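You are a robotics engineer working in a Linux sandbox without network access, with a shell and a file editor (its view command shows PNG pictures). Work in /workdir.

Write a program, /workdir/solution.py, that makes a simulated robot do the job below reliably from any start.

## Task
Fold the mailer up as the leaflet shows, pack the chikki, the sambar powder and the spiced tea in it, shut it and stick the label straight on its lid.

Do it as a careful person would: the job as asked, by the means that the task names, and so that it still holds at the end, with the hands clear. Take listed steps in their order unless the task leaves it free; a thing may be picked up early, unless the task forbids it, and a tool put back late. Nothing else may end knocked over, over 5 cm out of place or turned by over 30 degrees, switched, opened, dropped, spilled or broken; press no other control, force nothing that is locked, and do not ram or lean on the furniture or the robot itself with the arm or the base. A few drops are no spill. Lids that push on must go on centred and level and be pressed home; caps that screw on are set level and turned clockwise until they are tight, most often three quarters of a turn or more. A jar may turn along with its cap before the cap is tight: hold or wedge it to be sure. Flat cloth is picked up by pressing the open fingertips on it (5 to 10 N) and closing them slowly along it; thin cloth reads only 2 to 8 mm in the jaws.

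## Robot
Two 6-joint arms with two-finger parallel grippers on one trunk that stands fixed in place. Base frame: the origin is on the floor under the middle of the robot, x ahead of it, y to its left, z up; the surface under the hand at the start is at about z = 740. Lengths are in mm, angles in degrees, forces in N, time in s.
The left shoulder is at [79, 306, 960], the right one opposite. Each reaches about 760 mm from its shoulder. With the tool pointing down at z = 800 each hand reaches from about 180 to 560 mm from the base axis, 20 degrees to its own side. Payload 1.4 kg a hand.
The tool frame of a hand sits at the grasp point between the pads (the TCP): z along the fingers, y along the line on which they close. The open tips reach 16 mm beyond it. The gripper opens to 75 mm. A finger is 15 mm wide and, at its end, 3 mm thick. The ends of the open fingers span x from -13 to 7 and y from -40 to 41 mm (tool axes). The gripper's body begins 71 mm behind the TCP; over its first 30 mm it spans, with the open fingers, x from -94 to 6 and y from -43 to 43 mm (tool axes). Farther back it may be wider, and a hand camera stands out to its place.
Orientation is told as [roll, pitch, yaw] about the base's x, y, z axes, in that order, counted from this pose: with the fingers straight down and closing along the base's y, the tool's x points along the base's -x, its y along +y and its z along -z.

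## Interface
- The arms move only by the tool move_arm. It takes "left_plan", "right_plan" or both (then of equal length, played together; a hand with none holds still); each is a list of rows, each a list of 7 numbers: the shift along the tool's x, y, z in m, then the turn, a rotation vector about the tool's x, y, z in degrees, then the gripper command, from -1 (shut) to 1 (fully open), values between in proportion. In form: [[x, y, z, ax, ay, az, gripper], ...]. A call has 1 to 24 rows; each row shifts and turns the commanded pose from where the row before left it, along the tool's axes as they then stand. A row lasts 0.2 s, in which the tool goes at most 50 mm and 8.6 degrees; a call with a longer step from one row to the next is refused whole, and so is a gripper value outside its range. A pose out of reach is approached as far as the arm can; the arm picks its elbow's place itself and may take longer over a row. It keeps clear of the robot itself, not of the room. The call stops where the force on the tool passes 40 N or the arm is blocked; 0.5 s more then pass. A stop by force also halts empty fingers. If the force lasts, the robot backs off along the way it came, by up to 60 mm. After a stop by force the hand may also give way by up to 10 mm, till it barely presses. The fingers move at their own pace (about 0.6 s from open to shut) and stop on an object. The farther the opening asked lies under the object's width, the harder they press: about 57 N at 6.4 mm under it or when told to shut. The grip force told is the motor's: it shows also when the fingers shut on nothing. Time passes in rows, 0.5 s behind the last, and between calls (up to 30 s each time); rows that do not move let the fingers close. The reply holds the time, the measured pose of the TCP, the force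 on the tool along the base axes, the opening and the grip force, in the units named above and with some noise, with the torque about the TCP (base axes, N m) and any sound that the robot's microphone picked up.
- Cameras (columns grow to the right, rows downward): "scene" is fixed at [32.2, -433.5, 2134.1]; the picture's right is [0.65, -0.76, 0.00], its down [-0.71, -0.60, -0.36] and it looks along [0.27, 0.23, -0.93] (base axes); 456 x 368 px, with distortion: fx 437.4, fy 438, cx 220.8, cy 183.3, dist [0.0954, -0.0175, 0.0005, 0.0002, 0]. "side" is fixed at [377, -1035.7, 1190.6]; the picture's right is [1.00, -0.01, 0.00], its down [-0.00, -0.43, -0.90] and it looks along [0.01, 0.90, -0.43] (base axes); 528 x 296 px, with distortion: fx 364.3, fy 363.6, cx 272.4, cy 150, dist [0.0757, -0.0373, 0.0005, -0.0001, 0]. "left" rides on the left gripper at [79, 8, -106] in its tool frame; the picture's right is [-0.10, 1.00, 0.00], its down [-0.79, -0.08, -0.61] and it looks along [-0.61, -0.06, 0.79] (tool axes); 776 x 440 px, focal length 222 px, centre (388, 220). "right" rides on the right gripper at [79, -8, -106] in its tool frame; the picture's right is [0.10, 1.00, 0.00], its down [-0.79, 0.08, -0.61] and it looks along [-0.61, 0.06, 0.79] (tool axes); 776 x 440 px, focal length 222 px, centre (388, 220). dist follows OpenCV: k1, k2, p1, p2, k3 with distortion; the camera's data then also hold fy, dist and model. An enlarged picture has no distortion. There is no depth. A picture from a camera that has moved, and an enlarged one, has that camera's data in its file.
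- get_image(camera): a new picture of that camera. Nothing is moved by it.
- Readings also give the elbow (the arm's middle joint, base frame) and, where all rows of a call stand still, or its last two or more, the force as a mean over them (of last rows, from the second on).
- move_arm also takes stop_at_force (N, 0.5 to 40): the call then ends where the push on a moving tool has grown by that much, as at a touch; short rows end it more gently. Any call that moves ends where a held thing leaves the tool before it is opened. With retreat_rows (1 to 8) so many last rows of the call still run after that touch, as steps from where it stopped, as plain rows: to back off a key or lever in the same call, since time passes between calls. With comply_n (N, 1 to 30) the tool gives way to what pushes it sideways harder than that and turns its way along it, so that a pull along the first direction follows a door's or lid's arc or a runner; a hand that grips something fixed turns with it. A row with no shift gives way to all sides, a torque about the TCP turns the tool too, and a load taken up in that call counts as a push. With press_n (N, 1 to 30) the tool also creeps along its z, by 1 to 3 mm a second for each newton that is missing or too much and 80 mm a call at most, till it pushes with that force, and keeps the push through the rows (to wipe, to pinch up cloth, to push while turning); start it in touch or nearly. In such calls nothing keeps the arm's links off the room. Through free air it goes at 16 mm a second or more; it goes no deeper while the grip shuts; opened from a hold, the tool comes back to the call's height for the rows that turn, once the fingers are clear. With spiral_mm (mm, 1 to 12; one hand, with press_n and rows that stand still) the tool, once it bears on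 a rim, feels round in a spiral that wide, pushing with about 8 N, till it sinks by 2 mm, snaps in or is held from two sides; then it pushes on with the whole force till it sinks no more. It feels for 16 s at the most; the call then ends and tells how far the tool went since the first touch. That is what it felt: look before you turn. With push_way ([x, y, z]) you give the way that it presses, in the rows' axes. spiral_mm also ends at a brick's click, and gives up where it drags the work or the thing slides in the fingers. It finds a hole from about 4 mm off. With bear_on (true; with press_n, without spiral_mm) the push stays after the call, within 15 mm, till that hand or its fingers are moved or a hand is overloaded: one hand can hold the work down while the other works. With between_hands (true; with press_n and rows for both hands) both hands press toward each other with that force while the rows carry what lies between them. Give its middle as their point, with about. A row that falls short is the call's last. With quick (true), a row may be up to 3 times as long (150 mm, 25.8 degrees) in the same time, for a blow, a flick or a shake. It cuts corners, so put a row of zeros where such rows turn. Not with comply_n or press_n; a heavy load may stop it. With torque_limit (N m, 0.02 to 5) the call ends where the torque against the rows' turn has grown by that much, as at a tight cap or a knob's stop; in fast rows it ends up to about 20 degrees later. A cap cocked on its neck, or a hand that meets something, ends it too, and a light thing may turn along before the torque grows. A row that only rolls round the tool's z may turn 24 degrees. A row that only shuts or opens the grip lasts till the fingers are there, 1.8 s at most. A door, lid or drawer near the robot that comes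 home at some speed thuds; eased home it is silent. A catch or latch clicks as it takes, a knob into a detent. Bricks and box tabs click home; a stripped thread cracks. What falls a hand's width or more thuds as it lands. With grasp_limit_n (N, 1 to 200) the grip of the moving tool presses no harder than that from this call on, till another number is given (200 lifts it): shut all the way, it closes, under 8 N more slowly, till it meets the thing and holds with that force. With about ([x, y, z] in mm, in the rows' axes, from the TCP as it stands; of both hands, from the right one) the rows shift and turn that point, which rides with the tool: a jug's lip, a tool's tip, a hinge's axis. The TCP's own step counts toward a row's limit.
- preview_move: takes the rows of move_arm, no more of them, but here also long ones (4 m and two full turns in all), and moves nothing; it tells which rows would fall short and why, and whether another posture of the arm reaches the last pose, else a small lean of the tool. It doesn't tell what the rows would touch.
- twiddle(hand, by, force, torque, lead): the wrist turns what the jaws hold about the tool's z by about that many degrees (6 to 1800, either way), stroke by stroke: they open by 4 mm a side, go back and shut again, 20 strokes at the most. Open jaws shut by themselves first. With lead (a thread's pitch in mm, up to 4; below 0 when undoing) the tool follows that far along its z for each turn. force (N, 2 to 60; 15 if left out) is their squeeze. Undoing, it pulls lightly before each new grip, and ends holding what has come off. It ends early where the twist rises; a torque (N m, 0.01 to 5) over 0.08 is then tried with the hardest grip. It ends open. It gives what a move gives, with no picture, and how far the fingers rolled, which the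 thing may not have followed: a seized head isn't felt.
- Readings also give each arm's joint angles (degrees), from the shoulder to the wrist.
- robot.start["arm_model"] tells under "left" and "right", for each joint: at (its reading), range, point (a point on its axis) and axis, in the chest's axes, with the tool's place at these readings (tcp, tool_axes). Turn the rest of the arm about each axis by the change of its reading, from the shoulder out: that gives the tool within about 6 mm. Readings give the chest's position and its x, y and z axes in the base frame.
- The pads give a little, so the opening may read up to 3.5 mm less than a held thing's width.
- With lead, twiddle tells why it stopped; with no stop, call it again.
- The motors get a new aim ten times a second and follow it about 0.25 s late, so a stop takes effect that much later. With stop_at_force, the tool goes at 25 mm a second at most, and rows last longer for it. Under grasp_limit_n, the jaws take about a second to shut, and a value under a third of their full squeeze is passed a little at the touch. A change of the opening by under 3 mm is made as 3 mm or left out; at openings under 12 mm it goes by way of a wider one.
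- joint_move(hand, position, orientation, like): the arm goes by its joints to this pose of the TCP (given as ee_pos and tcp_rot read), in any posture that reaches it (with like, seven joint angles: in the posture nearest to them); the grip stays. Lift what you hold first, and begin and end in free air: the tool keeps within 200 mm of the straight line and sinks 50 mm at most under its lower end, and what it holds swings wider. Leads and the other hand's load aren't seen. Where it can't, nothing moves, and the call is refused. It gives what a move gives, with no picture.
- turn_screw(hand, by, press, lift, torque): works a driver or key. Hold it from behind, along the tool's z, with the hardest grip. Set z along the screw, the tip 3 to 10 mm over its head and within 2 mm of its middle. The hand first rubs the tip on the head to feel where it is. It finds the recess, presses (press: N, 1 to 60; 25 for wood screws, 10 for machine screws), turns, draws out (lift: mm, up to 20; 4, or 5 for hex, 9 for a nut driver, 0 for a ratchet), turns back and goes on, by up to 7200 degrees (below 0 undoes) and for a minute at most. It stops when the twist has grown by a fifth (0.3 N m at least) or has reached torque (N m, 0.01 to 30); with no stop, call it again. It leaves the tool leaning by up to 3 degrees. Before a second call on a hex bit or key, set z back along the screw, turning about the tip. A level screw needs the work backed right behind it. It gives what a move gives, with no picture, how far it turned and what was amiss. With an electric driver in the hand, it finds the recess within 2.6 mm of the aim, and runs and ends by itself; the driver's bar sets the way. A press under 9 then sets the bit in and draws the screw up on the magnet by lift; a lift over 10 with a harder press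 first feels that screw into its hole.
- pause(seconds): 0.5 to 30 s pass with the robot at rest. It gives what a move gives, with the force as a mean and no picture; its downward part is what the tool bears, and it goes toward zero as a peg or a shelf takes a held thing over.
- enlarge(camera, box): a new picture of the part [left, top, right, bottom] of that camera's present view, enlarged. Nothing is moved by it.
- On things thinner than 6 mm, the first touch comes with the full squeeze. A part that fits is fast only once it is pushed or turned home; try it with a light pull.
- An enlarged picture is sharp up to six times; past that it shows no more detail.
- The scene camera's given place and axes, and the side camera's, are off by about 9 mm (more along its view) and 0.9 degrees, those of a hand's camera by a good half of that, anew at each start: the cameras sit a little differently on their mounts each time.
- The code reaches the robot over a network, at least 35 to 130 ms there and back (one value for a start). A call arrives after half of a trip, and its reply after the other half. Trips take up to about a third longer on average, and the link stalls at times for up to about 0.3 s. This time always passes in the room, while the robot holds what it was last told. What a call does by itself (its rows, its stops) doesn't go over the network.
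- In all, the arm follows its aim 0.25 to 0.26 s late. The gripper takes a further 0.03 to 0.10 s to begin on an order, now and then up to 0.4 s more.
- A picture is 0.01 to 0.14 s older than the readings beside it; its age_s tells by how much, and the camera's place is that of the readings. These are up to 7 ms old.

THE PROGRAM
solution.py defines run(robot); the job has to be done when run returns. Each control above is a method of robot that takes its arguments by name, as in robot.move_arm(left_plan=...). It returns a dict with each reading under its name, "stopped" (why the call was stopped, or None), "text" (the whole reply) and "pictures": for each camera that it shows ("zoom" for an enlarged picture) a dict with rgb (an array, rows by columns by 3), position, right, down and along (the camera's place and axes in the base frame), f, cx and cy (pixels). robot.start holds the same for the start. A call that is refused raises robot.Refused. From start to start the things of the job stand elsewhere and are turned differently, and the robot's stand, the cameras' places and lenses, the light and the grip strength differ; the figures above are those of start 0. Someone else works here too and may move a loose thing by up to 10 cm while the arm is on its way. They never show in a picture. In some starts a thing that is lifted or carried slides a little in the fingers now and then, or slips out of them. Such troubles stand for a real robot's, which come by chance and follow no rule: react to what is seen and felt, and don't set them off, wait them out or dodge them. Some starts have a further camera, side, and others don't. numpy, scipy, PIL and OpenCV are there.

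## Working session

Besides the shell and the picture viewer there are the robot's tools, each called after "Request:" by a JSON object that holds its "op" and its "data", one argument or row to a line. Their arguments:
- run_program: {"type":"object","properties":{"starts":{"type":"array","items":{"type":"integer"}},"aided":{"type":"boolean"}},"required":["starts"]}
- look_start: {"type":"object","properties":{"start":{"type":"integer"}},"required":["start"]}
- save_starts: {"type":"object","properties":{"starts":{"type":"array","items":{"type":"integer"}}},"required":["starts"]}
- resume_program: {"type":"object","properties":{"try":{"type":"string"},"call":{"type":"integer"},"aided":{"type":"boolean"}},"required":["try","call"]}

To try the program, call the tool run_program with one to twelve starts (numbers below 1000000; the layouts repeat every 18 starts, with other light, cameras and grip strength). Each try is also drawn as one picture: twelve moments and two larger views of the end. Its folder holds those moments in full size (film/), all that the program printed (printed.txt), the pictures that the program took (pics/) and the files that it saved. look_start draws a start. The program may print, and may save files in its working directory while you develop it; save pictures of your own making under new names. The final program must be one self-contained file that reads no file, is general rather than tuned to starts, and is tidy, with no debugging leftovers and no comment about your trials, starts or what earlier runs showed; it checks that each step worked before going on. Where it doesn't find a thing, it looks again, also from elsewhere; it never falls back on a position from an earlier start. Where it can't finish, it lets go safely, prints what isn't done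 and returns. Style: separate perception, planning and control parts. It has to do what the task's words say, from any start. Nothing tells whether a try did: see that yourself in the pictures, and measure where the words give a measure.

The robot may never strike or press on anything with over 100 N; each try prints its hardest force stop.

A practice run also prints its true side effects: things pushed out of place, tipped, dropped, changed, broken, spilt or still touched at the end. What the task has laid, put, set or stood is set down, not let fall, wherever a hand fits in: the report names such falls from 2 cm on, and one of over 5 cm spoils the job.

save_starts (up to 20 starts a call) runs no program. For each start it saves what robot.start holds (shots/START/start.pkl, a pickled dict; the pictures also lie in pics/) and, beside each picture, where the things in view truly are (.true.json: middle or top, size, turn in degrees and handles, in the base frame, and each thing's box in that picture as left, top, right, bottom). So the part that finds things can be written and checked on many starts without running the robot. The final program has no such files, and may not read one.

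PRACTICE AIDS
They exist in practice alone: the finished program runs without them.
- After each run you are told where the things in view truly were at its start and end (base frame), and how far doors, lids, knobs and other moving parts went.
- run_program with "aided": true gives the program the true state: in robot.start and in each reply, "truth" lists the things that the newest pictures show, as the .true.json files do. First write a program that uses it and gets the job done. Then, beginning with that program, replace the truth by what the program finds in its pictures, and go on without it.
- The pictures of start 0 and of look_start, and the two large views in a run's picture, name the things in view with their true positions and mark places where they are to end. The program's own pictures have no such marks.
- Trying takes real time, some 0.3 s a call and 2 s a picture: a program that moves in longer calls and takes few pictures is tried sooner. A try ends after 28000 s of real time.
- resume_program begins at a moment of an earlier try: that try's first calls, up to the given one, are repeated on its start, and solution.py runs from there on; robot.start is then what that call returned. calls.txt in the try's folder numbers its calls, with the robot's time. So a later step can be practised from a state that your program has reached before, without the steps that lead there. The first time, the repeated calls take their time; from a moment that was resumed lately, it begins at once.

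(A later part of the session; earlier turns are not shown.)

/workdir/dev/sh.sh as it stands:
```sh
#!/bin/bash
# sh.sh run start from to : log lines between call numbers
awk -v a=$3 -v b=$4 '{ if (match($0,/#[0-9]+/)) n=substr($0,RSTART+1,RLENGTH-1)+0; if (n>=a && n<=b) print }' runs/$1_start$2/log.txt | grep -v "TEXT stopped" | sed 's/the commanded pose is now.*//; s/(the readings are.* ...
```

```bash
cd /workdir; cat parts/44_manoeuvres.py
```

```text
# ============================================================================
# Planning: the manoeuvres that hold the mailer
# ============================================================================

WALL_X, WALL_TOP = 94.8, 66.0


def strip(side):
    return [("outer", side), ("top", side), ("inner", side)]


def ears(side):
    return [("front ear", side), ("back ear", side)]


def walls(side):
    return ["front"] + strip(side) + ears(side)


class Press(Manoeuvre):
    """Fingertips bear on one of some spots."""

    working, leeway = 12, 40

    def __init__(self, hand, angles, spots, touched, stances=STANCES, gap=0):
        super().__init__(hand, angles)
        self.spots, self.touched, self.stances, self.gap = np.array(spots, float), touched, stances, gap

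    def variants(self):
        return itertools.product(self.spots, self.stances)

    def cost(self):
        return 0.5 * (1 + self.variant[1][2, 2])

    def aim(self):
        return touch(*self.variant, gap=self.gap)

    def stages(self):
        aim = Aim(self.variant[0] + EZ * 4, self.variant[1], self.gap, (0, 0, 14))
        return [(aim, changes) for changes in self.changes]


class Straddle(Manoeuvre):
    """Pinches the standing front wall down to its foot, where it holds the base against the lid's pull."""

    touched, working, leeway = ("table", "base", "front"), 75, 90

    def variants(self):
        return (22, 15, 30)

    def cost(self):
        return abs(self.variant - 22) / 30

    def aim(self, y, up, gap, force=0):
        rotation = stance(90 - 90 * self.side, self.side * self.variant)
        place = vec(-15 * self.side, y, CARD) + rotation[:, 2] * up / rotation[2, 2]
        return Aim(place, rotation, gap, (7, 0, 16), -EZ * force)

    def stages(self):
        return [(self.aim(-45, 40, 75), {}), (self.aim(-59, 0, 3), {"base": 0})]


class EarGrip(Manoeuvre):
    """Pinches a folded ear, by which its wall can be set upright."""

    working = 100

    def __init__(self, hand, angles, name):
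        super().__init__(hand, angles)
        self.name, self.wall, self.touched = name, PANELS[name].parent, [name]

    def variants(self):
        return itertools.product(range(-30, 50, 5), SIDES)

    def cost(self):
        return abs(self.variant[0]) / 200

    def aim(self, gap, out=0, changes=()):
        """The fingers point down along the ear, slanting toward its crease."""
        (slant, flip, *_), (side, end) = self.variant, np.sign(PANELS[self.name].crease[:2])
        spot, way = (side * (133 + max(slant, 0) / 8), end * 94.5), heading((-side * sind(slant), -end * cosd(slant)))
        return pinch(self.name, spot, way, flip, {**self.angles, **dict(changes)}, gap, out)

    def stages(self):
        upright = {self.wall: 90}
        return [(self.aim(22, 30), {}), (self.aim(22), {}), (self.aim(3, 0, upright), upright)]


class WallGrip(Manoeuvre):
    """Pinches a finished side wall from above, to hold the box or to drag it."""

    working = 40

    def __init__(self, hand, angles):
        super().__init__(hand, angles)
        self.touched = walls(self.side)

    def variants(self):
        return itertools.product((15, 5, 25, -5), (-12, -25))

    def cost(self):
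        return abs(self.variant[0] - 15) / 100 + abs(self.variant[1] + 12) / 200

    def aim(self, gap, out=0):
        pitch, y = self.variant
        rotation = stance(-90, 0, pitch)
        return Aim(vec(self.side * WALL_X, y, 40) - rotation[:, 2] * out, rotation, gap)

    def stages(self):
        return [(self.aim(32, 32), {}), (self.aim(32), {})]


# ============================================================================
# Planning: the manoeuvres that fold the walls
# ============================================================================

class Lever(Manoeuvre):
    """Starts a flat panel: one fingertip pins its crease, the other squeezes its edge, and the hand tips over."""

    touched = ["table"] + NAMES
    # where along the crease, the panel's width there, how far to tip, the pull toward the crease, seconds held
    PLANS = {"inner": (0, 61.4, 40, 6, 2), "front": (-50, 62.3, 38, 7, 2), "back": (-112, 61, 45, 7, 4)}

    def __init__(self, hand, angles, name):
        super().__init__(hand, angles)
        self.name, self.panel = name, PANELS[name]
        self.along, width, self.top, self.pull, self.hold = self.PLANS.get(name) or self.PLANS[name[0]]
        self.inset, self.span = 2 if name == "back" else 3, width - 3

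    def variants(self):
        return SIDES

    def aim(self, tilt, width, gap, force=0, up=0, pinning=1.0, pull=0):
        """width: between the fingertips; pinning: the share of the force that is shifted to the one on the crease."""
        panel, flip = self.panel, self.variant
        rotation = rot(panel.axis * (tilt - 3)) @ tool_axes(-EZ, -panel.out * flip)
        pin = panel.crease + panel.axis * self.along + panel.out * self.inset + EZ * (CARD / 2 + up)
        return Aim(pin, rotation, gap, (0, flip * width / 2, 16), -EZ * force - panel.out * pull).on_point(
            (0, flip * width / 2 * pinning, 16))

    def stages(self):
        return [(self.aim(tilt, self.span, self.span), {self.name: tilt}) for tilt in (0, self.top)]


class PushOver(Manoeuvre):
    """Folds the started front wall: a finger's pad drives its edge, then the fingertip its face."""

    touched, working = ("table", "front"), 70
    WIDTH, TOP = 62.3, 142

    def variants(self):
        return itertools.product((30, 20, 40), (10, 15))

    def cost(self):
        return abs(self.variant[0] - 30) / 50 + (self.variant[1] - 10) / 25

    def aim(self, angle, over, drive=0, load=1.0, out=0, up=0):
        """over: how far the fingertip reaches past the edge; drive: the push along the panel."""
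        panel, rotation = PANELS["front"], stance(0, *self.variant)
        bent, pointing = panel.bend(angle), rotation[:, 2]
        outward, normal, slant = bent[:3, :3] @ panel.out, bent[:3, 2], unit(pointing * (0, 1, 1))
        edge = apply(bent, panel.crease + EX * 15 + panel.out * self.WIDTH - EZ * CARD / 2)
        if slant @ normal < 0:
            tip, lever = edge + pointing * over / (pointing @ slant), self.WIDTH
        else:
            tip, lever = edge - outward * over, self.WIDTH - over
        gap = np.interp(angle, (45, 100), (75, 25))
        push = normal * load * moment(max(angle, 11), 190) / lever - outward * drive
        aim = Aim(tip + panel.out * out + EZ * up, rotation, gap, (5, -np.sign(rotation[1, 1]) * gap / 2, 16), push)
        return aim.into(placed("base", self.angles))

    def stages(self):
        return [(self.aim(angle, over), {"front": angle}) for angle, over in ((14, 15), (70, 16), (self.TOP, 18))]


class LiftBack(Manoeuvre):
    """Folds the back wall by the lid, which is pinched at its wing."""

    working, FOLD = 100, 35
    # for each of three grips the back, lid and wing angles that it leads through
    LIFTS = [[(45, -10, 35), (76, -20, 35)], [(82, -21, 35), (108, -30, 35)],
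             [(100, -32, 30), (122, -44, 30), (138, -51, 30)]]
    END = (82, -27, 0)

    def __init__(self, hand, angles):
        super().__init__(hand, angles)
        self.wing = "wing", self.side
        self.touched = [self.wing, "lid"]
        self.lifts = [lift for lift in self.LIFTS if spring_back(lift[-1][0]) > angles["back"] + 5] or self.LIFTS[-1:]

    def variants(self):
        """The fingers' slant on the wing in each lift; the wrist needs more of it as the wall comes up."""
        return itertools.product(*[(0, -10, 10), (10, 20), (32, 24, 38)][-len(self.lifts):])

    def cost(self):
        return (abs(self.variant[0]) + abs(self.variant[-1] - 32)) / 100

    def shape(self, back, lid, wing):
        return {"back": back, "lid": lid, self.wing: wing}

    def aim(self, shape, slant, gap=0, load=1.0, out=0):
        side, angles = self.side, self.shape(*shape)
        aim = pinch(self.wing, (side * 105, 170), 90 + side * (90 + slant), side, angles, gap, out)
        _, along, normal = placed("back", angles)[:3, :3].T
        across = (moment(shape[0], 190) - moment(shape[1], 174)) / 62.7 + 0.4
        return aim.but(push=load * (across * normal - 4 * along))

    def ready(self, out=0):
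        """The open fingers round the wing as it lies."""
        lid, slant = placed("lid", self.angles)[:3, :3], self.variant[0]
        aim = self.aim((self.angles["back"], self.angles["lid"], self.FOLD), slant, 32, 0)
        return aim.moved(lid @ vec(self.side * cosd(slant) * out, sind(slant) * out,
                                   (self.angles[self.wing] - self.FOLD) / 5.5))

    def stages(self):
        moments = [(lift[end], slant) for slant, lift in zip(self.variant, self.lifts) for end in (0, -1)]
        return [(self.ready(48), {})] + [(self.aim(shape, slant, 3), self.shape(*shape))
                                         for shape, slant in moments + [(self.END, self.variant[-1])]]


class EarFold(EarGrip):
    """Folds an ear in, pinched by its faces, as far as the hand has room to."""

    def variants(self):
        return itertools.product(range(-10, 66, 5), SIDES, (144, 122))

    def cost(self):
        return (144 - self.variant[2]) / 60

    def start(self):
        """The angle that the shutting fingers turn the ear to; the more they slant, the nearer the wing is."""
        return max(self.angles[self.name], 0) + 12 + max(self.variant[0], 0) / 4

    def ready(self, gap, out=0):
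        ahead = {self.name: self.start()}
        return self.aim(gap, out, ahead).moved(self.aim(0).place - self.aim(0, 0, ahead).place)

    def shape(self, angle):
        return {self.name: angle, self.wall: min(self.angles[self.wall], 84)}

    def stages(self):
        shapes = [self.shape(angle) for angle in (45, 65, 85, 105, 122, 133, 144)
                  if self.start() < angle <= self.variant[2]]
        return [(self.ready(26, out), {}) for out in (35, 0)] + [(self.aim(3, 0, each), each) for each in shapes]


def strip_shape(side, outer, rest, lead=0):
    """The angles of a side strip whose two further creases are bent by so much in all."""
    return dict(zip(strip(side), (outer, (rest - lead) / 2, (rest + lead) / 2)))


class Scoop(Manoeuvre):
    """Raises an outer side wall: a finger slides under the started strip, and the jaws take it up by its end."""

    WAY, END = [(12, 28), (30, 24), (60, 20), (90, 18)], (52, 16)  # the outer crease, and the two others together

    def __init__(self, hand, angles):
        super().__init__(hand, angles)
        self.touched = strip(self.side) + ["table"]

    def variants(self):
        return range(-20, 25, 5)

    def under(self, x, z):
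        rotation = stance(-90, 0, self.variant)
        rotation = rot(EY * self.side * 52) @ rotation
        return Aim((self.side * x, 0, z), rotation, 30, (0, np.sign(rotation[0, 1] * self.side) * 18, 16))

    def shape(self, outer, rest):
        return strip_shape(self.side, outer, rest, 14)

    def aim(self, shape, gap=0, out=0):
        rotation = rot(EY * self.side * (90 - sum(shape.values()))) @ stance(-90, 0, self.variant)
        return Aim(apply(placed(("inner", self.side), shape), (self.side * (217 + out), 0, CARD / 2)), rotation, gap)

    def stages(self):
        shapes = [self.shape(*each) for each in self.WAY]
        return [(self.under(x, 4), {}) for x in (245, 220)] + [(self.aim(each, 3), each) for each in shapes]


class Roll(Manoeuvre):
    """Rolls an inner wall over the ears and down into the box, between one finger within and one without."""

    working = 80
    # how far the two inner creases are bent together, the hand's lean, the outer wall's angle
    WAY = [(40, 35, 70), (55, 32, 80), (73, 27, 87), (93, 22, 87), (113, 14, 87), (132, 6, 88), (151, 0, 89)]

    def __init__(self, hand, angles):
        super().__init__(hand, angles)
        self.touched = strip(self.side) + ears(self.side)

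    def variants(self):
        return range(-10, 25, 5)

    def cost(self):
        return abs(self.variant - 5) / 100

    def aim(self, rest, lean, outer, off=0, load=1.0):
        side, shape = self.side, strip_shape(self.side, outer, rest)
        inner, rotation = placed(("inner", side), shape), rot(EY * side * lean) @ stance(-90, 0, self.variant)
        tip, finger, gap = apply(inner, (side * 214, -8, -off)), -np.sign(rotation[0, 1] * side), 60
        if rest > 83:
            top, across = apply(placed(("outer", side), shape), (side * 161.2, -8, 0)), -finger * rotation[:, 1]
            gap = max((top - tip) @ across, (side * 99.7 - tip[0]) / across[0]) + np.interp(rest, (83, 113), (10, 0))
            gap = np.clip(gap + off / 2, 0, 72)
        push = inner[:3, 2] * moment(rest / 2, 112) / 46 * (np.interp(rest, (93, 132), (1, 0)), 1, 1)
        push -= (side * np.interp(rest, (55, 93, 132), (0, 1.5, 0)), 0, np.interp(rest, (93, 151), (0, 3)))
        return Aim(tip, rotation, gap, (0, finger * (gap / 2 + np.interp(rest, (65, 123), (3.5, 0))), 16), push * load)

    def now(self):
        outer, top, inner = (self.angles[name] for name in strip(self.side))
        return min(top + inner, 145), outer

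    def lean(self, rest, outer):
        """A wall that has sprung out after rolling is hooked, and needs more lean till it stands again."""
        return min(np.interp(rest, *np.array([(20, 38, 0)] + self.WAY).T[:2]) + (87 - outer) * step(rest, 50, 80), 50)

    def ready(self, off):
        rest, outer = self.now()
        return self.aim(rest, self.lean(rest, outer), outer, off, 0)

    def way(self):
        rest, _ = self.now()
        return [(rest, self.lean(rest, 87), 87)] * bool(rest > 60) + [each for each in self.WAY if each[0] > rest + 5]

    def home(self, height, force=0):
        """The shut fingers round the upright wall, their tips so high."""
        return Aim((self.side * WALL_X, -8, height), stance(-90, 0, self.variant), 0, push=-EZ * force)

    def stages(self):
        way = [(self.aim(rest, lean, outer), strip_shape(self.side, outer, rest)) for rest, lean, outer in self.way()]
        return [(self.ready(0), {}), *way, (self.home(15).but(gap=9), strip_shape(self.side, 90, 180))]


# ============================================================================
# Planning: the manoeuvres that close the lid
# ============================================================================

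class LidFold(Manoeuvre):
    """Folds a wing or the flap, pinched by its faces; the lid is swayed to where the arm has room."""

    working = 100

    def __init__(self, hand, angles, name):
        super().__init__(hand, angles)
        self.name, self.touched, side = name, [name], self.side
        if name == "flap":
            self.spots, self.ways = [(side * x, 272) for x in (0, 30, 55)], [-90 - side * a for a in range(0, 51, 10)]
            self.top, self.lids, self.leave = 118, (-40, -30, -20, -5), 14
        else:
            self.spots, self.ways = [(side * 122, 197), (side * 120, 180)], [-90 - side * a for a in range(0, 81, 10)]
            self.top, self.lids, self.leave = 110, (-25, -15, -5, 5), 17

    def variants(self):
        return itertools.product(self.spots, self.ways, SIDES, self.lids, self.lids)

    def cost(self):
        early, late = self.variant[3:]
        return (abs(early - self.angles["lid"]) + abs(late - early)) / 200

    def aim(self, lid, angle, gap=0, out=0):
        return pinch(self.name, *self.variant[:3], {**self.angles, "lid": lid, self.name: angle}, gap, out)

    def way(self):
        """The lid's angle and the panel's, from now till the panel is bent farthest."""
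        lid, angle = self.angles["lid"], self.angles[self.name]
        return [(np.interp(part, (0, 0.35, 1), (lid, *self.variant[3:])), angle + (self.top - angle) * part)
                for part in np.linspace(0, 1, 7)]

    def end(self):
        return self.leave - 14, max(spring_back(self.top), self.angles[self.name])

    def stages(self):
        way = self.way()
        moments = [(*way[0], 34, 42)] + [(*each, 3, 0) for each in way[::2]] + [(*self.end(), 34, 38)]
        return [(self.aim(*each), {"lid": each[0], self.name: each[1]}) for each in moments]


class LidRaise(LidFold):
    """Only stands the lid up, by a wing that stays as it is."""

    def __init__(self, hand, angles):
        super().__init__(hand, angles, ("wing", -hand.sign))
        self.ways = [-90 - self.side * slant for slant in range(30, 111, 10)]
        self.top, self.lids = angles[self.name], (0,)


class WingRoll(Manoeuvre):
    """Bends a wing on toward the lid's inside, between one fingertip on it and one on the lid's back."""

    working, TOP = 60, 159

    def __init__(self, hand, angles):
        super().__init__(hand, angles)
        self.wing = "wing", self.side
        self.touched = [self.wing, "lid"]

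    def variants(self):
        return itertools.product(range(10, 50, 5), (-20, -10, 0, 10, 20), SIDES)

    def way(self):
        return [angle for angle in (20, 45, 70, 90, 110, 125, 140) if angle > self.angles[self.wing] + 5] + [self.TOP]

    def shape(self, angle, lid):
        """lid: its angle at rest, from which the push on the wing sways it a little."""
        return {"lid": lid + np.interp(angle, (0, 45, 90, 125), (0, 5, 2, 0)), self.wing: angle}

    def aim(self, shape, off=0, load=1.0, gap=None):
        (slant, lean, flip), side, angle = self.variant, self.side, shape[self.wing]
        lid, wing = (placed(name, {**self.angles, **shape}) for name in ("lid", self.wing))
        pointing = (-side * cosd(slant) * cosd(lean), -sind(slant), -cosd(slant) * sind(lean))
        rotation, normal = lid[:3, :3] @ tool_axes(pointing, EZ * flip * side), lid[:3, 2]
        tip, closing = apply(wing, (side * 128, 193.7, -off)), rotation[:, 1] @ normal
        if gap is None:
            gap = min(75, (tip - lid[:3, 3]) @ normal / abs(closing) + np.interp(angle, (90, 120, 138), (75, 14, 0)))
        push = wing[:3, 2] * 170 * np.radians(np.clip(angle, 0, 0.365 * angle + 6.7)) / 41 * load
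        push -= normal * (push @ normal) * np.interp(angle, (115, 138), (0, 1))
        across = gap / 2 + np.interp(angle, (0, 40, 70, 120), (6, 3.5, 3, 0))
        return Aim(tip, rotation, gap, (np.interp(angle, (20, 60), (0, 4)), np.sign(closing) * across, 16), push)

    def ready(self, out=0):
        return self.aim({self.wing: self.angles[self.wing]}, 12, 0).moved(EX * self.side * out)

    def stages(self):
        shapes = [self.shape(angle, self.angles["lid"]) for angle in self.way()]
        return [(self.ready(), {})] + [(self.aim(each), each) for each in shapes]


class Shut(Manoeuvre):
    """Brings the lid down with one fingertip on its back, while the other keeps the flap aimed into the box."""

    touched, working = ("flap", "lid", "front"), 70
    # the lid's angle, the flap's, where the fingertip is on the flap, the hand's pitch
    WAY = [(14, 104, 43, 5), (28, 104, 43, 8), (42, 106, 43, 10), (52, 113, 43, 12), (58, 113, 42, 12),
           (64, 113, 39, 12), (71, 109, 32, 12)]

    def variants(self):
        return itertools.product((0, -15 * self.side), (0, 10 * self.side, 20 * self.side), (0, 180))

    def clip(self, lid, flap, reach, pitch, slack=0, off=0, load=1.0):
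        """slack: how far the finger at the lid's back stays off it."""
        (x, lean, camera), shape, rest = self.variant, {"back": 90, "lid": lid, "flap": flap}, self.angles["flap"]
        lid_frame, flap_frame, rotation = placed("lid", shape), placed("flap", shape), stance(camera, lean, pitch)
        normal, hinge = lid_frame[:3, 2], vec(x, 59, 64.2)
        finger = np.sign(rotation[:, 1] @ normal)
        tip, across = apply(flap_frame, (x, 236.6 + reach, -off)), finger * rotation[:, 1]
        gap = min(75, (tip - lid_frame[:3, 3]) @ normal / (across @ normal) + slack)
        on_flap = flap_frame[:3, 2] * 290 * np.clip((flap - rest) / (0.6 * rest + 11), 0, 1) / reach
        missing = np.interp(lid, (0, 12), (0, 300)) - cross(tip - hinge, on_flap)[0]
        on_lid = max(missing / cross(tip - across * gap - hinge, normal)[0], 0) * np.interp(slack, (0, 14), (1, 0))
        on = (0, finger * (gap / 2 + np.interp(flap, (70, 130), (2.5, 0))), 16)
        return Aim(tip, rotation, gap, on, load * (on_flap + normal * on_lid) * (1, 0.15, 0.8))

    def ready(self, off):
        return self.clip(self.angles["lid"], self.angles["flap"], 43, 5, 50, off, 0)

    def way(self):
        """Aims, each with the lid's and the flap's angle, till the flap is within the front wall."""
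        lid = self.angles["lid"]
        moments = [(lid + 3, max(85, self.angles["flap"]), 43, 2, 40), (max(lid, 6), 100, 43, 3, 8)]
        moments += [each for each in self.WAY if each[0] > min(lid, 45)]
        return [(self.clip(*each), {"lid": each[0], "flap": each[1]}) for each in moments]

    def press(self, lid, along, load, off=0):
        """One fingertip on the lid's back, so far from its hinge."""
        (x, lean, camera), frame = self.variant, placed("lid", {"back": 90, "lid": lid})
        rotation = stance(camera, lean, np.interp(lid, (70, 90), (15, 0)))
        return Aim(apply(frame, (x, 121.7 + along, -off)), rotation, 75, (0, np.sign(rotation[1, 1]) * 39, 16),
                   frame[:3, 2] * load * 355 / along)

    def stages(self):
        return [(self.ready(14), {})] + self.way() + [(self.press(90, 95, 0), {"lid": 90, "flap": 92})]


# ============================================================================
# Planning: the manoeuvres with the cartons and the label
# ============================================================================

BERTHS = {"sambar powder": (-54, 10), "chikki": (57, -10), "spiced tea": (3, 0)}  # x in the box, the hand's lean
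LABEL_ON_LID = pose((10, 0, WALL_TOP))


def berths(name, size, packed):
    """The poses at which a carton is let go in the box, on top of any that is in its way there.

    Beside a wall it is tipped, to give the hand room.
    """
    x, lean = BERTHS[name]
    foot = np.mgrid[-2:3, -2:3, :1].reshape(3, -1).T * size[[1, 0, 2]] / 4.5 + (x, 0, 10)
    level = CARD + 1 + max((block.size[2] for block in packed if block.distance(foot).min() < 0), default=0)
    tipped = turned(vec(x + np.sign(lean) * size[1] / 2, 0, level), EY * lean)
    return [tipped @ pose((x, 2, level), rot(EZ * yaw)) for yaw in (90, -90)]


class Carry(Manoeuvre):
    """Takes a carton by its long sides from where it lies to one of some poses."""

    touched, working = ["table", "base"] + walls(1) + walls(-1), 75

    def __init__(self, hand, angles, size, source, targets):
        super().__init__(hand, angles)
        self.size, self.source, self.targets = size, source, targets

    def variants(self):
        return itertools.product(range(-40, 41, 10), (0, -10, 10), (0, 180), (25, 13), self.targets)

    def cost(self):
        pitch, lean, _, slack, _ = self.variant
        return abs(pitch) / 200 + abs(lean) / 25 + (25 - slack) / 40

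    def grip(self, gap, up=0):
        """In the carton's frame; the fingers' lowest corner stays clear of the table."""
        pitch, lean, turn = self.variant[:3]
        rotation = rot(EX * lean) @ rot(EY * pitch) @ rot(EZ * turn) @ FINGERS_DOWN
        return Aim((0, 0, max(7 + abs(lean) / 3, self.size[2] - 20) + abs(pitch) / 20 + up), rotation, gap)

    def load(self):
        return apply(inverse(self.grip(0).tcp), np.mgrid[-3:4, -3:4:3, :1].reshape(3, -1).T * self.size / 6)

    def take(self, source, up=0):
        return self.grip(min(self.size[1] + self.variant[3], 75), up).into(source)

    def put(self, gap, up=0):
        return self.grip(gap).into(self.variant[4]).moved(EZ * up)

    def stages(self):
        return [(self.take(self.source, up), {}) for up in (0, 50)] + [
            (self.put(self.size[1] + 5, up), {}) for up in (0, 80)]


class Stick(Manoeuvre):
    """Takes the label by its free end, and lays it on the lid from its far end on."""

    touched, working = (("thing", 0), "lid", "front", "flap"), 28

    def __init__(self, hand, angles, source):
        """The feeder is the first of the blocks."""
        super().__init__(hand, angles)
        self.source = source

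    def variants(self):
        return itertools.product(range(-60, 76, 15), (15, 25, 35, 45), SIDES)

    def cost(self):
        return abs(self.variant[0]) / 300 + abs(self.variant[1] - 25) / 100

    def grip(self, gap, out=0, up=0):
        """In the label's frame."""
        slant, pitch, flip = self.variant
        spot = vec(np.interp(slant, (-45, 45), (-16, 16)), -33, up)
        return Aim(spot, rot(EX * -pitch) @ tool_axes((-sind(slant), cosd(slant), 0), EZ * flip), gap).backed(out)

    def load(self):
        """The label droops from the fingers."""
        points = [(x, y, -0.6 * (y + 33)) for x in (-30, 0, 30) for y in (-20, 10, 35)]
        return apply(inverse(self.grip(0).tcp), points)

    def lay(self, up, gap=0, out=0):
        """With the fingers so high, the label's far end meets the lid where it is to lie."""
        short = 78 - np.sqrt(78 ** 2 - up ** 2) + 0.02 * up
        return self.grip(gap, out, up).moved(EY * short).into(LABEL_ON_LID)

    def stages(self):
        return [(self.grip(26, out).into(self.source), {}) for out in (30, 0)] + [(self.lay(up, 2), {}) for up in (58, 12)]
```

```bash
cd /workdir; cat parts/55_crew.py parts/42_aims.py
```

```text
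# ============================================================================
# Control: what the two hands do in any step
# ============================================================================

VIEWS = [(310, 150, 0), (360, 300, 18), (400, 130, 25), (300, 400, 5)]  # x, y and pitch of the hands for an overview


class Trouble(Exception):
    """Something in a step didn't go as planned."""


class Unfinished(Exception):
    """A step couldn't be done."""


def require(condition, trouble):
    if not condition:
        raise Trouble(trouble)


class Crew:
    """The two hands at the mailer. Their aims are given in its frame."""

    def __init__(self, robot):
        self.robot, self.motion = robot, Motion(robot)
        self.left, self.right = self.hands = self.motion.hands
        self.scene = Scene(robot, self.hands)
        self.frame, self.angles = self.scene.frame, self.scene.angles
        self.before, self.guesses = {}, []  # the mailer's shape before the present manoeuvre, and some that it may leave
        self.place = self.needed = None  # where the mailer is to lie, and the balls of the arms at work there
        self.depth = 95  # how far behind the table's edge it has to lie
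        self.immovable = set()  # the cartons that couldn't be moved aside
        self.carry = None  # the manoeuvre of a hand that holds a carton

    def other(self, hand):
        return self.right if hand is self.left else self.left

    def local(self, thing):
        """A pose or an aim of the base frame in the mailer's."""
        return thing.into(inverse(self.frame)) if isinstance(thing, Aim) else inverse(self.frame) @ thing

    def here(self, hand):
        """The aim that a hand stands at, without its push."""
        return self.local(hand.aim).moved(-hand.trim).pressing(0)

    def miss(self, hand, aim):
        return apply(self.local(hand.tcp), aim.on) - aim.place

    def wait(self, seconds):
        self.motion.take(self.robot.pause(seconds=seconds))

    # ---- moving

    def go(self, hand, *aims, gain=0.0, may_stop=False, **options):
        """Goes through some aims; a share of what the last is missed by is made up for from then on."""
        way = [aim.moved(hand.trim).into(self.frame) for aim in aims]
        gap = arm_gap(self.other(hand).balls(), np.array([hand.balls_at(aim) for aim in way[::-3]]))
        require(may_stop or gap > -5, "the arms would meet")
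        stop = self.motion.go(hand, way, **options)
        require(may_stop or not stop, stop)
        hand.trim = (hand.trim - gain * self.miss(hand, aims[-1])).clip(-16, 16) * (not stop)
        return stop

    def strain(self, hand, *aims):
        """As go; but it is no trouble if the arm can't give all of the push. Tells whether it couldn't."""
        stop = self.go(hand, *aims, may_stop=True)
        require(not stop or "blocked" in stop, stop)
        return bool(stop)

    def insist(self, hand, *aims, **options):
        """As go; but where the fingers only lose touch with something, it starts again. Tells of other stops."""
        for _ in range(3):
            trim = hand.trim
            stop = self.go(hand, *aims, may_stop=True, **options)
            if not stop or "left the tool" not in stop:
                return stop
            hand.trim = trim
        return None

    def ease_off(self, hand, *aims, **options):
        """Goes back through some aims, and on the way stops making up for what was missed."""
        trim, hand.trim = hand.trim, np.zeros(3)
        self.go(hand, *[aim.moved(trim * part) for aim, part in zip(aims, np.linspace(1, 0, len(aims)))], **options)

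    def together(self, ways, step=20, turn=5):
        """Both hands go through as many aims each, in step."""
        rows, last = {hand: [] for hand in ways}, {hand: hand.aim for hand in ways}
        for goals in zip(*ways.values()):
            goals = {hand: goal.moved(hand.trim).into(self.frame) for hand, goal in zip(ways, goals)}
            count = max(len(spaced(last[hand], [goal], step, turn)) for hand, goal in goals.items())
            for hand, goal in goals.items():
                rows[hand] += [last[hand].toward(goal, (i + 1) / count) for i in range(count)]
            last = goals
        stop = self.motion.play(rows)
        require(not stop, stop)

    def grip(self, hand, aim, least=1.0, rows=4, **options):
        """Shuts the fingers, which must stop on something."""
        self.go(hand, *[aim] * rows, **options)
        require(hand.gap > least, "the fingers shut on nothing")

    def swing(self, hand, aim, make_way=True):
        """Goes to an aim through free air, round whatever is in the way."""
        self.release(hand)
        goal, other = aim.into(self.frame), self.other(hand)
        if make_way:
            self.make_way(other, hand.balls_at(goal))
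        room = Room(self.frame, self.angles, self.scene.blocks(), other.balls())
        way, _ = route(room, hand.errors, hand.aim_q, hand.errors.reading_for(goal.tcp)[0],
                       max(goal.gap, hand.gap), hand.load)
        hand.trim = np.zeros(3)
        options = {"grasp_limit_n": 200} if hand.load is None else {}
        stop = self.motion.travel(hand, way, goal, **options) or self.motion.resync(hand)
        require(not stop, stop)

    def make_way(self, hand, balls):
        if hand.hold is None and arm_gap(hand.balls(), balls) < 40:
            self.park(hand, balls)

    def park(self, hand, balls=None):
        """Takes a hand to its own side of the mailer, from where its camera sees it, and clear of some balls."""
        x, y = self.frame[:2, 3]
        room = Room(self.frame, self.angles, self.scene.blocks(), self.other(hand).balls() if balls is None else balls)
        aims = [Aim((np.clip(x - 10, 320, 400), hand.sign * (np.clip(hand.sign * y + 230, 200, 400) + out), 875 + up),
                    rot(EX * hand.sign * -15) @ stance(90 * hand.sign), hand.aim.gap)
                for out, up in ((0, 0), (60, 30), (130, 50), (220, 60), (300, 60))]
        self.swing(hand, self.local(max(aims, key=lambda aim: min(room.gap(hand.balls_at(aim)), 45))), make_way=False)

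    # ---- looking

    def look(self, hand, guesses=()):
        require(self.scene.look(hand, guesses) is not False, "the mailer isn't where it was")

    def approach(self, hand, aim):
        """Swings to an aim, given as a function, and looks; again if what it depends on has moved."""
        for _ in range(3):
            goal = aim().into(self.frame)
            self.swing(hand, aim())
            self.look(hand)
            if np.linalg.norm(aim().into(self.frame).place - goal.place) < 15:
                return
        raise Trouble("the mailer keeps moving")

    def inspect(self, hand, expected, spread=8, failures=()):
        """Looks at what a manoeuvre has done to some creases; from farther off too if they don't show.

        failures: other angles that it may have left.
        """
        self.scene.expect(expected, spread)
        self.motion.resync(hand)
        if not self.scene.look(hand, failures) or min(map(self.scene.belief.spread, expected)) > 0.6 * spread:
            self.park(hand)
            self.look(hand, failures)

    def short_of(self, expected):
        """Shapes that the present manoeuvre leaves if it does nothing, too little or too much."""
        return between(self.before, expected, (0, 0.35, 0.7, 1.3))

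    def overview(self, x, y, pitch):
        """Shots of both cameras from high above the table."""
        for hand in self.hands:
            goal = Aim((x, hand.sign * y, 988), rot(EY * -pitch) @ FINGERS_DOWN, 75 if hand.load is None else 0)
            self.swing(hand, self.local(goal), make_way=False)
        return [self.scene.snap(hand) for hand in self.hands]

    # ---- holding the mailer

    def choose(self, manoeuvre, other_arm=None):
        ease = manoeuvre.choose(self.frame, self.scene.blocks(), other_arm)
        require(ease > -0.7, "there is no room for the hand")
        return ease

    def engage(self, manoeuvre, holder=None, force=17, other_arm=None):
        """Readies a manoeuvre: its hand is freed, and the other one holds the mailer or keeps out of the way."""
        self.choose(manoeuvre, other_arm)
        self.release(manoeuvre.hand)
        other, sweep, shapes = self.other(manoeuvre.hand), manoeuvre.sweep(self.frame), manoeuvre.shapes()
        self.before, self.guesses = dict(self.angles), between(self.angles, shapes[-1], np.linspace(0, 1, 7))
        if holder is None:
            self.release(other)
            self.make_way(other, sweep)
        elif not self.still_holds(holder, sweep, shapes):
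            self.release(other)
            holder.changes = shapes
            self.choose(holder, sweep)
            self.take_hold(holder, force)
        return manoeuvre

    def still_holds(self, holder, sweep, shapes):
        """Whether a hand holds the mailer in this way already, and can stay through a manoeuvre."""
        hand = holder.hand
        rooms = [Room(self.frame, {**self.angles, **shape}, (), sweep, holder.touched) for shape in shapes]
        return (type(hand.hold) is type(holder) and hand.hold.touched == holder.touched
                and all(min(room.eases(hand.balls(), holder.working).values()) > 0.5 for room in rooms))

    def take_hold(self, holder, force):
        take = {Press: self.press, Straddle: self.straddle, EarGrip: self.hold_ear, WallGrip: self.hold_wall}
        take[type(holder)](holder.hand, holder, force)
        holder.hand.hold = holder

    def press(self, hand, press, force):
        aim = press.aim()
        if aim.place[2] > 10:
            self.approach(hand, lambda: aim.backed(35))
        else:
            self.swing(hand, aim.backed(35))
        self.go(hand, aim.moved(EZ * 8), gain=0.8)
        self.go(hand, aim, aim.pressing(force), step=4)

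    def straddle(self, hand, straddle, force):
        self.approach(hand, lambda: straddle.aim(-45, 115, 75))
        self.go(hand, straddle.aim(-45, 40, 75), step=30)
        self.go(hand, straddle.aim(-50, 8, 75), straddle.aim(-52, 0, 75, 3), step=8)
        self.go(hand, straddle.aim(-57, 0, 30, 3), *[straddle.aim(-59, 0, 0, 3)] * 3, straddle.aim(-59, 0, 0, force),
                step=15)
        require(hand.gap > 1, "the fingers shut on nothing")
        self.scene.expect({"base": 0}, 1, 6)

    def hold_ear(self, hand, grip, force):
        self.approach(hand, lambda: grip.aim(22, 50))
        self.go(hand, grip.aim(22, 30), gain=0.8)
        self.go(hand, grip.aim(22), gain=0.5)
        self.grip(hand, grip.aim(0))
        way = zip(np.linspace(self.angles[grip.wall], 91, 6), np.linspace(3, force, 6))
        self.go(hand, *[grip.aim(0, 0, {grip.wall: angle}).pressing(share) for angle, share in way])
        self.scene.expect({grip.wall: 90}, 2)

    def hold_wall(self, hand, grip, force):
        self.approach(hand, lambda: grip.aim(32, 50))
        self.go(hand, grip.aim(32, 32), gain=0.8)
        self.go(hand, grip.aim(32), gain=0.5)
        self.grip(hand, grip.aim(0), 5)
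        self.go(hand, grip.aim(0).pressing(force))

    def release(self, hand):
        if hand.hold is not None:
            self.withdraw(hand, hand.hold.leeway)

    def withdraw(self, hand, distance):
        """Ends a hand's push, lets go of the mailer if it grips it, and draws back along its fingers."""
        aim, hand.hold = self.here(hand), None
        way = [aim]
        if hand.load is None and 1 < hand.gap < 70 and (hand.gap < 15 or hand.gap > aim.gap + 0.8):
            aim = aim.but(gap=min(hand.gap + 22, 75))
            way += [aim] * 3
        self.insist(hand, *way, aim.moved(EZ * 2), aim.moved(EZ * 5), aim.moved(EZ * 5).backed(distance))

    # ---- checking

    def attempt(self, what, action):
        try:
            action()
        except Trouble as trouble:
            print(f"{what}: {trouble}")
            self.recover()

    def ensure(self, what, done, action, tries=3, enough=None):
        """Acts till a step is seen to be done. If it never is, goes on only if what was reached is enough."""
        for _ in range(tries):
            if done():
                return
            self.attempt(what, action)
        if not (enough or done)():
            raise Unfinished(what)

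    def stand_clear(self):
        """Takes both hands off whatever they touch, and to the sides."""
        for hand in sorted(self.hands, key=lambda each: each.hold is not None):
            room = Room(self.frame, self.angles, self.scene.blocks())
            if hand.hold is not None or room.gap(hand.balls()) < 12:
                self.withdraw(hand, 70)
        for hand in self.hands:
            try:
                self.park(hand)
            except Trouble:
                self.withdraw(hand, 50)

    def recover(self):
        """Stands clear, and looks at the mailer afresh."""
        self.stand_clear()
        self.scene.belief.loosen(10, 4, 8)
        if not all([self.scene.look(hand, self.guesses) for hand in self.hands]):
            try:
                self.scene.seek_mailer(self.overview(*VIEWS[0]), self.scene.belief.values[3] + np.r_[-60:61:4], 200)
            except Trouble:
                self.stand_clear()


# ============================================================================
# Planning: aims for a hand, and manoeuvres made of them
# ============================================================================

class Aim:
    """Where a point of the hand is to be, how the tool is turned, how far it is open and how it pushes there."""

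    def __init__(self, place, rotation, gap=0.0, on=(0, 0, 16), push=(0, 0, 0)):
        self.on, self.gap, self.push = np.array(on, float), float(gap), np.array(push, float)
        self.place, self.rotation = np.array(place, float), rotation

    @property
    def tcp(self):
        return pose(self.place - self.rotation @ self.on, self.rotation)

    def but(self, **changes):
        return Aim(**{**vars(self), **changes})

    def moved(self, shift):
        return self.but(place=self.place + shift)

    def on_point(self, on):
        """The same pose of the tool, told by another of its points."""
        return self.but(on=on, place=apply(self.tcp, on))

    def backed(self, distance):
        return self.moved(-self.rotation[:, 2] * distance)

    def pressing(self, force):
        return self.but(push=-EZ * force)

    def into(self, frame):
        """This aim, given in a frame, in the frame's parent."""
        turn = frame[:3, :3]
        return self.but(place=apply(frame, self.place), rotation=turn @ self.rotation, push=turn @ self.push)

    def toward(self, goal, part):
        start = apply(self.tcp, goal.on)
        return Aim(start + (goal.place - start) * part,
                   self.rotation @ rot(turn_of(self.rotation.T @ goal.rotation) * part),
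                   self.gap + (goal.gap - self.gap) * part, goal.on, self.push + (goal.push - self.push) * part)


def stance(camera, lean=0, pitch=0):
    """The tool's rotation with its camera toward a heading, its body leaning to +x and its fingers pitched to +y."""
    return rot(EX * pitch) @ rot(EY * lean) @ rot(EZ * (camera - 180)) @ FINGERS_DOWN


def make_stances(tilts):
    """Rotations of the tool, spread evenly over these tilts from straight down."""
    return [rot(vec(cosd(way), sind(way), 0) * tilt) @ rot(EZ * roll) @ FINGERS_DOWN for tilt in tilts
            for way in np.linspace(0, 360, 1 + int(27 * sind(tilt)), endpoint=False) for roll in range(0, 360, 20)]


STANCES = make_stances((0, 12, 24, 36, 48))


def touch(place, rotation, way=-EZ, gap=0.0):
    """The aim that puts the fingertips' foremost point along a way at a place."""
    local, balls = way @ rotation, hand_balls(gap)[:8]
    weights = np.exp(balls @ local / 1.5)
    middle = weights @ balls / weights.sum()
    return Aim(place, rotation, gap, middle + local * ((balls @ local).max() + 1.8 - middle @ local))


def pinch(name, spot, way, flip, angles, gap=0.0, out=0.0):
    """Fingers on both faces of a panel, at a spot of the flat blank and pointing along a heading there."""
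    pointing = vec(cosd(way), sind(way), 0)
    aim = Aim(vec(*spot, CARD / 2) - pointing * out, tool_axes(pointing, EZ * flip), gap)
    return aim.into(placed(name, angles))


def moment(angle, length):
    """The moment, in N mm, with which a crease of this length resists being bent to an angle."""
    return np.sign(angle) * 2.2 * length * np.radians(min(abs(angle), 0.343 * abs(angle) + 7))


def spring_back(angle):
    """The angle at which a crease comes to rest after being held at this one."""
    return 0.635 * (angle - 10.6)


def between(angles, target, parts):
    """Shapes on the way from some crease angles to a target."""
    return [{name: angles[name] + (angle - angles[name]) * part for name, angle in target.items()} for part in parts]


class Manoeuvre:
    """What one hand does, in the mailer's frame. It has variants, of which the one with most room is chosen."""

    touched, working = (), 30  # what the fingers may meet, and with how many mm of their ends
    leeway, changes = 60, [{}]  # of a hold: how far the hand draws back from it, and the shapes that it lasts through

    def __init__(self, hand, angles):
        """angles: the mailer's crease angles, which looks may keep up to date."""
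        self.hand, self.side, self.angles = hand, -hand.sign, angles
        self.variant = self.table = None

    def variants(self):
        raise NotImplementedError

    def stages(self):
        """Telling moments of the present variant: each an aim, and the crease angles that have changed by then."""
        raise NotImplementedError

    def cost(self):
        """How much of its room the present variant is worth less than the best liked."""
        return 0.0

    def tabulate(self):
        variants, costs, groups = list(self.variants()), [], {}
        for index, self.variant in enumerate(variants):
            costs.append(self.cost())
            for aim, changes in self.stages():
                groups.setdefault((4 * round(aim.gap / 4), *changes.items()), []).append((index, aim.tcp))
        groups = [(gap, {**self.angles, **dict(changes)}, *map(np.array, zip(*rows)))
                  for (gap, *changes), rows in groups.items()]
        return variants, np.array(costs), groups

    def choose(self, frame, blocks, other_arm=None):
        """Takes the best variant and tells its ease: 1 is ample, under 0.25 may brush, under 0 is out of reach."""
        self.table = variants, costs, groups = self.table or self.tabulate()
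        eases, postures = np.full(len(variants), 1.3), []
        for _, _, indices, tcps in groups:
            q, margin = self.hand.errors.reading_for(frame @ tcps)
            np.minimum.at(eases, indices, (margin - 3) / 11)
            postures.append(q)
        for (gap, angles, indices, _), q in zip(groups, postures):
            hopeful = eases[indices] > min(-0.7, eases.max() - 0.01)
            if hopeful.any():
                room = Room(frame, angles, blocks, other_arm, self.touched)
                found = room.eases(arm_balls(self.hand.errors, q[hopeful], gap), self.working)
                np.minimum.at(eases, indices[hopeful], np.min(list(found.values()), 0))
        best = (eases - costs * step(eases, 0, 0.5)).argmax()
        self.variant = variants[best]
        return eases[best]

    def sweep(self, frame):
        """The balls of the arm at each stage."""
        return np.array([self.hand.balls_at(aim.into(frame)) for aim, _ in self.stages()])

    def shapes(self):
        """The first, the middle and the last of the shapes that the mailer goes through."""
        changes = [changes for _, changes in self.stages()]
        return [changes[0], changes[len(changes) // 2], changes[-1]]


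def best_of(manoeuvres, frame, blocks):
    """Of manoeuvres with the same end, the ease of the one with most room, and that one."""
    return max(((each.choose(frame, blocks) - each.cost() / 2, each) for each in manoeuvres), key=first)
```

```bash
cd /workdir; dev/sh.sh 086 1 225 256; echo; dev/sh.sh 086 0 268 296
```

```text
 #225 go R [187.2 0. 76.5] e [0.1 -0.6 -2.5] trim [0.5 0.9 1.6] F [0.9 5.1 -4.9] g1.8 o+=28 i+=22
 #226 go R [141.3 0. 110.4] e [1.7 0.2 -1.9] trim [-0.4 0.8 2.6] F [1. -2. -3.4] g1.8 o+=59 i+=18 be+=74
 #227 go R [82.8 0. 117.9] e [4.2 -1.5 -1.4] trim [-2.5 1.6 3.3] F [6.2 -5.9 -3.5] g1.8 fe+=89 o+=87 be+=88
 #229 go R [159.5 0. 102.] e [-0.9 0.7 0.2] trim [-2.5 1.6 3.3] F [-0.5 3.2 -0.8] g1.8 fe+=85 o+=54 t+=0 i+=14 be+=70
 #230 go R [176.3 0. 143.7] e [-2.2 3.1 2.3] trim [-2.5 1.6 3.3] F [-0.7 -0.6 -1.2] g24.8 o+=46
 #231 look R True q0.69/301 d [-1.2 -1.7 -0.2] E(386 -54 -90) T(392 -61 -91 t0) 
 -> E(386 -54 -90) T(392 -61 -91 t0) front=87/83 back=65/65 lid=-26/-25 fe+=87/85 be+=70/70 o+=44/46 i+=15/15 fe-=85/84 be-=73/70 w-=11/10 i-=15/14
== #231 t466 cpu57 roll_side R
 choose Roll R 1.30 5 
 #232 go L [-34.5 -15.2 40.2] e [0.8 0. 0.5] trim [-0.1 -0.4 2.] F [2.3 2.2 -1.3] g0.0 
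 choose EarGrip L 0.78 (30,-1) 
 #234 look L True q0.75/342 d [-3. 1.3 0.4] E(386 -55 -90) T(392 -61 -91 t0) 
 #235 go L [-111.9 36. 80.3] e [0.5 -2.3 0.2] trim [-0.4 1.8 -0.1] F [0.2 0.3 1.7] g22.6 
 #236 go L [-107.4 37.9 50.7] e [0.3 -0.6 0.5] trim [-0.6 2.1 -0.4] F [-1.7 -2. 0.8] g22.6 
 #237 go L [-107.4 37.9 50.7] e [-0.1 0.5 0.3] trim [-0.6 2.1 -0.4] F [-0.4 0. 1.1] g1.8 be-=72
 #237 grip 1.8
 #238 go L [-107.4 18.6 36.6] e [-1.6 -2.1 -2.7] trim [-0.6 2.1 -0.4] F [1.6 -0.5 12.4] g1.8 back=90
 #240 look R True q0.47/290 d [2.2 -0.5 -0.5] E(386 -53 -89) T(393 -62 -90 t1) 
 #241 go R [185.5 -8. 80.3] e [1.6 -1.9 -2.5] trim [-1.3 1.5 2.] F [1. 2.1 -0.8] g60.0 o+=40
 #242 go R [105.5 -8. 111.2] e [-1.5 -1.4 1.3] trim [-0.5 2.2 1.3] F [1.1 0.9 0.3] g60.0 fe+=88 o+=80 t+=3 i+=20 be+=89
 #243 go R [75.7 -8. 103.6] e [1.1 -1.8 1.1] trim [-1.1 3.1 0.8] F [2.8 2.9 0.] g60.0 fe+=90 o+=90 t+=8 i+=28
 #244 go R [55.1 -8. 87.3] e [2.2 -1.6 -2.] trim [-2.2 3.9 1.8] F [2.7 -4.7 3.2] g60.0 t+=31 i+=41
 #245 go R [50.8 -8. 70.9] e [-3.2 0. 1.5] trim [-0.6 3.9 1.] F [1.6 -1.6 2.4] g60.0 t+=48
 #246 go R [52.3 -8. 54.2] e [2.9 -0.1 -2.5] trim [-0.6 3.9 2.3] F [0.7 2.2 2.2] g48.4 t+=70 i+=45
 #247 go R [58.1 -8. 39.1] e [2.5 -0.1 -0.8] trim [-0.6 3.9 2.7] F [1.1 -0.6 4.1] g41.8 t+=83 i+=48
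 #248 go R [68.4 -8. 27.3] e [2.2 -0.2 1.6] trim [-0.6 3.9 1.9] F [0.8 -1.8 4.4] g31.2 t+=88 i+=61
 #249 go R [94.8 -8. 28.] e [-1.1 0.9 0.1] trim [-0.6 3.9 1.9] F [-1.2 1.7 1.4] g19.6 i+=77
!!! #249 rolling a side wall: the wall isn't between the fingers
 #250 go R [94.8 -14.1 102.7] e [-1.6 5.4 1.4] trim [-0.6 3.9 1.9] F [-2.2 4. -0.7] g41.6 fe+=85 o+=51 t+=48 i+=40 be-=71
 #251 go L [-116.2 -14.6 101.7] e [-1.9 3.3 -1.2] trim [-0.6 2.1 -0.4] F [1.3 3.1 -0.6] g23.8 be+=73
 park L
 park R
 #254 look L True q0.69/256 d [-1.4 1.6 0.] E(388 -55 -88) T(395 -63 -89 t0) o+=61/50 t+=35/48 i+=45/40
 #255 look R True q0.69/236 d [-1.5 0.1 0.3] E(388 -55 -88) T(395 -63 -89 t0) o+=51/50 t+=39/48 i+=49/40
 recovered E(388 -55 -88) T(395 -63 -89 t0) front=83/84 back=73/72 lid=-27/-25 fe+=86/85 be+=72/73 o+=51/50 t+=39/48 i+=49/40 fe-=86/84 be-=73/70 w-=9/10 i-=14/14
== #255 t506 cpu61 roll_side R
 choose Roll R 1.29 10 
 choose EarGrip L 0.89 (30,-1) 

 #268 go R [58.1 -8. 39.1] e [0.2 -1.2 -1.6] trim [-0.9 0.2 2.9] F [0.9 -1.7 2.4] g42.2 i+=64 t+=68
 #269 go R [68.4 -8. 27.3] e [-0.6 -1.9 -0.2] trim [-0.9 0.2 3.] F [3.3 -6. 4.6] g32.2 i+=79 t+=71
 #270 go R [94.8 -8. 28.] e [1.9 0.1 -0.9] trim [-0.9 0.2 3.] F [0.1 0.1 1.6] g8.8 i+=111 t+=69
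 #271 go R [94.8 -8. 14.] e [2.1 -1.2 8.7] trim [-0.9 0.2 3.] F [1.7 -2.3 28.6] g8.8 
 #273 go R [94.8 -15. 98.7] e [-1.6 1.3 3.3] trim [-0.9 0.2 3.] F [0.4 1.2 -1.7] g30.8 fe+=84 i+=66 t+=38 o+=51
 #274 look R True q0.75/294 d [-0.1 -1.9 -0.1] E(388 -33 -89) T(400 -33 -89 t0) be+=71/90 o+=51/51 t+=41/38 i+=64/66
 -> E(388 -33 -89) T(400 -33 -89 t0) front=85/83 back=91/90 lid=-26/-26 flap=-4/-5 fe+=85/84 be+=71/90 o+=51/51 t+=41/38 i+=64/66 fe-=83/84 be-=73/72 w-=10/11 i-=16/14
== #274 t530 cpu50 roll_side R
 choose Roll R 1.15 20 
 #275 go L [-114.3 -10.1 93.1] e [0.4 1.7 1.9] trim [0.6 2.4 3.7] F [0.9 2.1 -1.3] g24.0 be+=73 be-=71
 choose EarGrip L 0.73 (30,-1) 
 #277 look L True q0.61/341 d [0.2 -1.4 -0.2] E(388 -32 -89) T(400 -33 -89 t0) 
 #278 go L [-112.5 4. 62.2] e [-1.2 -0.7 -1.9] trim [1. 0.6 1.6] F [-2.5 -3.7 1.2] g21.0 
 #279 go L [-107.8 18.6 36.4] e [-0.5 -0.2 -0.8] trim [1.2 0.7 2.] F [-0.4 -2.5 0.] g21.0 
 #280 go L [-107.8 18.6 36.4] e [3. 1.9 1.6] trim [1.2 0.7 2.] F [0.2 -0.4 1.] g2.0 o+=46 be+=78 be-=74
 #280 grip 2.0
 #281 go L [-107.8 18.7 36.5] e [4.3 -6.3 -7.4] trim [1.2 0.7 2.] F [-1.1 -1.3 12.2] g2.0 
 #283 look R True q0.59/284 d [-4. 3.1 0.2] E(388 -36 -90) T(401 -35 -92 t0) back=82/90 fe+=75/84
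 #284 go R [106.6 -8. 88.8] e [0. -0.6 -2.6] trim [-0. 0.5 2.] F [-0.3 0.4 1.] g64.5 
 #285 go R [50.9 -8. 62.1] e [3. 1.3 2.6] trim [-1.5 -0.2 0.8] F [5.4 -2.6 5.] g54.8 fe+=88 i+=72 o+=81 be+=122
 #286 go R [52.3 -8. 54.2] e [1. 1.5 6.5] trim [-1.5 -0.2 -2.5] F [3.3 -3. 8.5] g50.8 i+=91 t+=17 o+=86 be+=131
 #287 go R [58.1 -8. 39.1] e [-5.7 2.1 17.6] trim [-1.5 -0.2 -11.3] F [5.9 -4.8 17.3] g47.5 fe+=104 i+=113 t+=-6 o+=92 be+=139
 #288 go R [68.4 -8. 27.3] e [-11.1 0.6 23.7] trim [-1.5 -0.2 -16.] F [11. -9.1 29.8] g46.5 
 #289 go R [94.8 -8. 28.] e [-19.5 3.3 24.2] trim [-1.5 -0.2 -16.] F [2.8 -7.3 28.] g48.0 fe+=101 i+=103 t+=5
!!! #289 rolling a side wall: the wall isn't between the fingers
 #290 go R [94.8 -31.9 98.8] e [-1.8 3. -16.] trim [-1.5 -0.2 -16.] F [-2.3 2.5 -0.7] g69.8 fe+=84 i+=66 t+=15 o+=52 be+=88
 #291 go L [-122. -17.9 101.5] e [-0.8 -1.2 1.] trim [1.2 0.7 2.] F [4. 3.7 -1.6] g24.0 be+=81 be-=71
 park L
 park R
 #294 look L True q0.82/258 d [5. -8.6 0.1] E(393 -32 -91) T(403 -33 -91 t0) be+=71/81 o+=41/52 t+=41/15 i+=49/66
 #295 look R True q0.74/228 d [-2.8 1.5 -0.3] E(391 -34 -91) T(403 -33 -91 t0) be+=69/81 o+=50/52 t+=41/15 i+=45/66
 recovered E(391 -34 -91) T(403 -33 -91 t0) front=81/82 back=74/72 lid=-27/-23 flap=-2/-5 fe+=80/84 be+=69/81 w+=-3/-1 o+=50/52 t+=41/15 i+=45/66 fe-=83/84 be-=68/71 w-=9/11 i-=14/14
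== #295 t575 cpu54 roll_side R
 choose Roll R 1.29 10 
 choose EarGrip L 0.95 (35,-1) 
```

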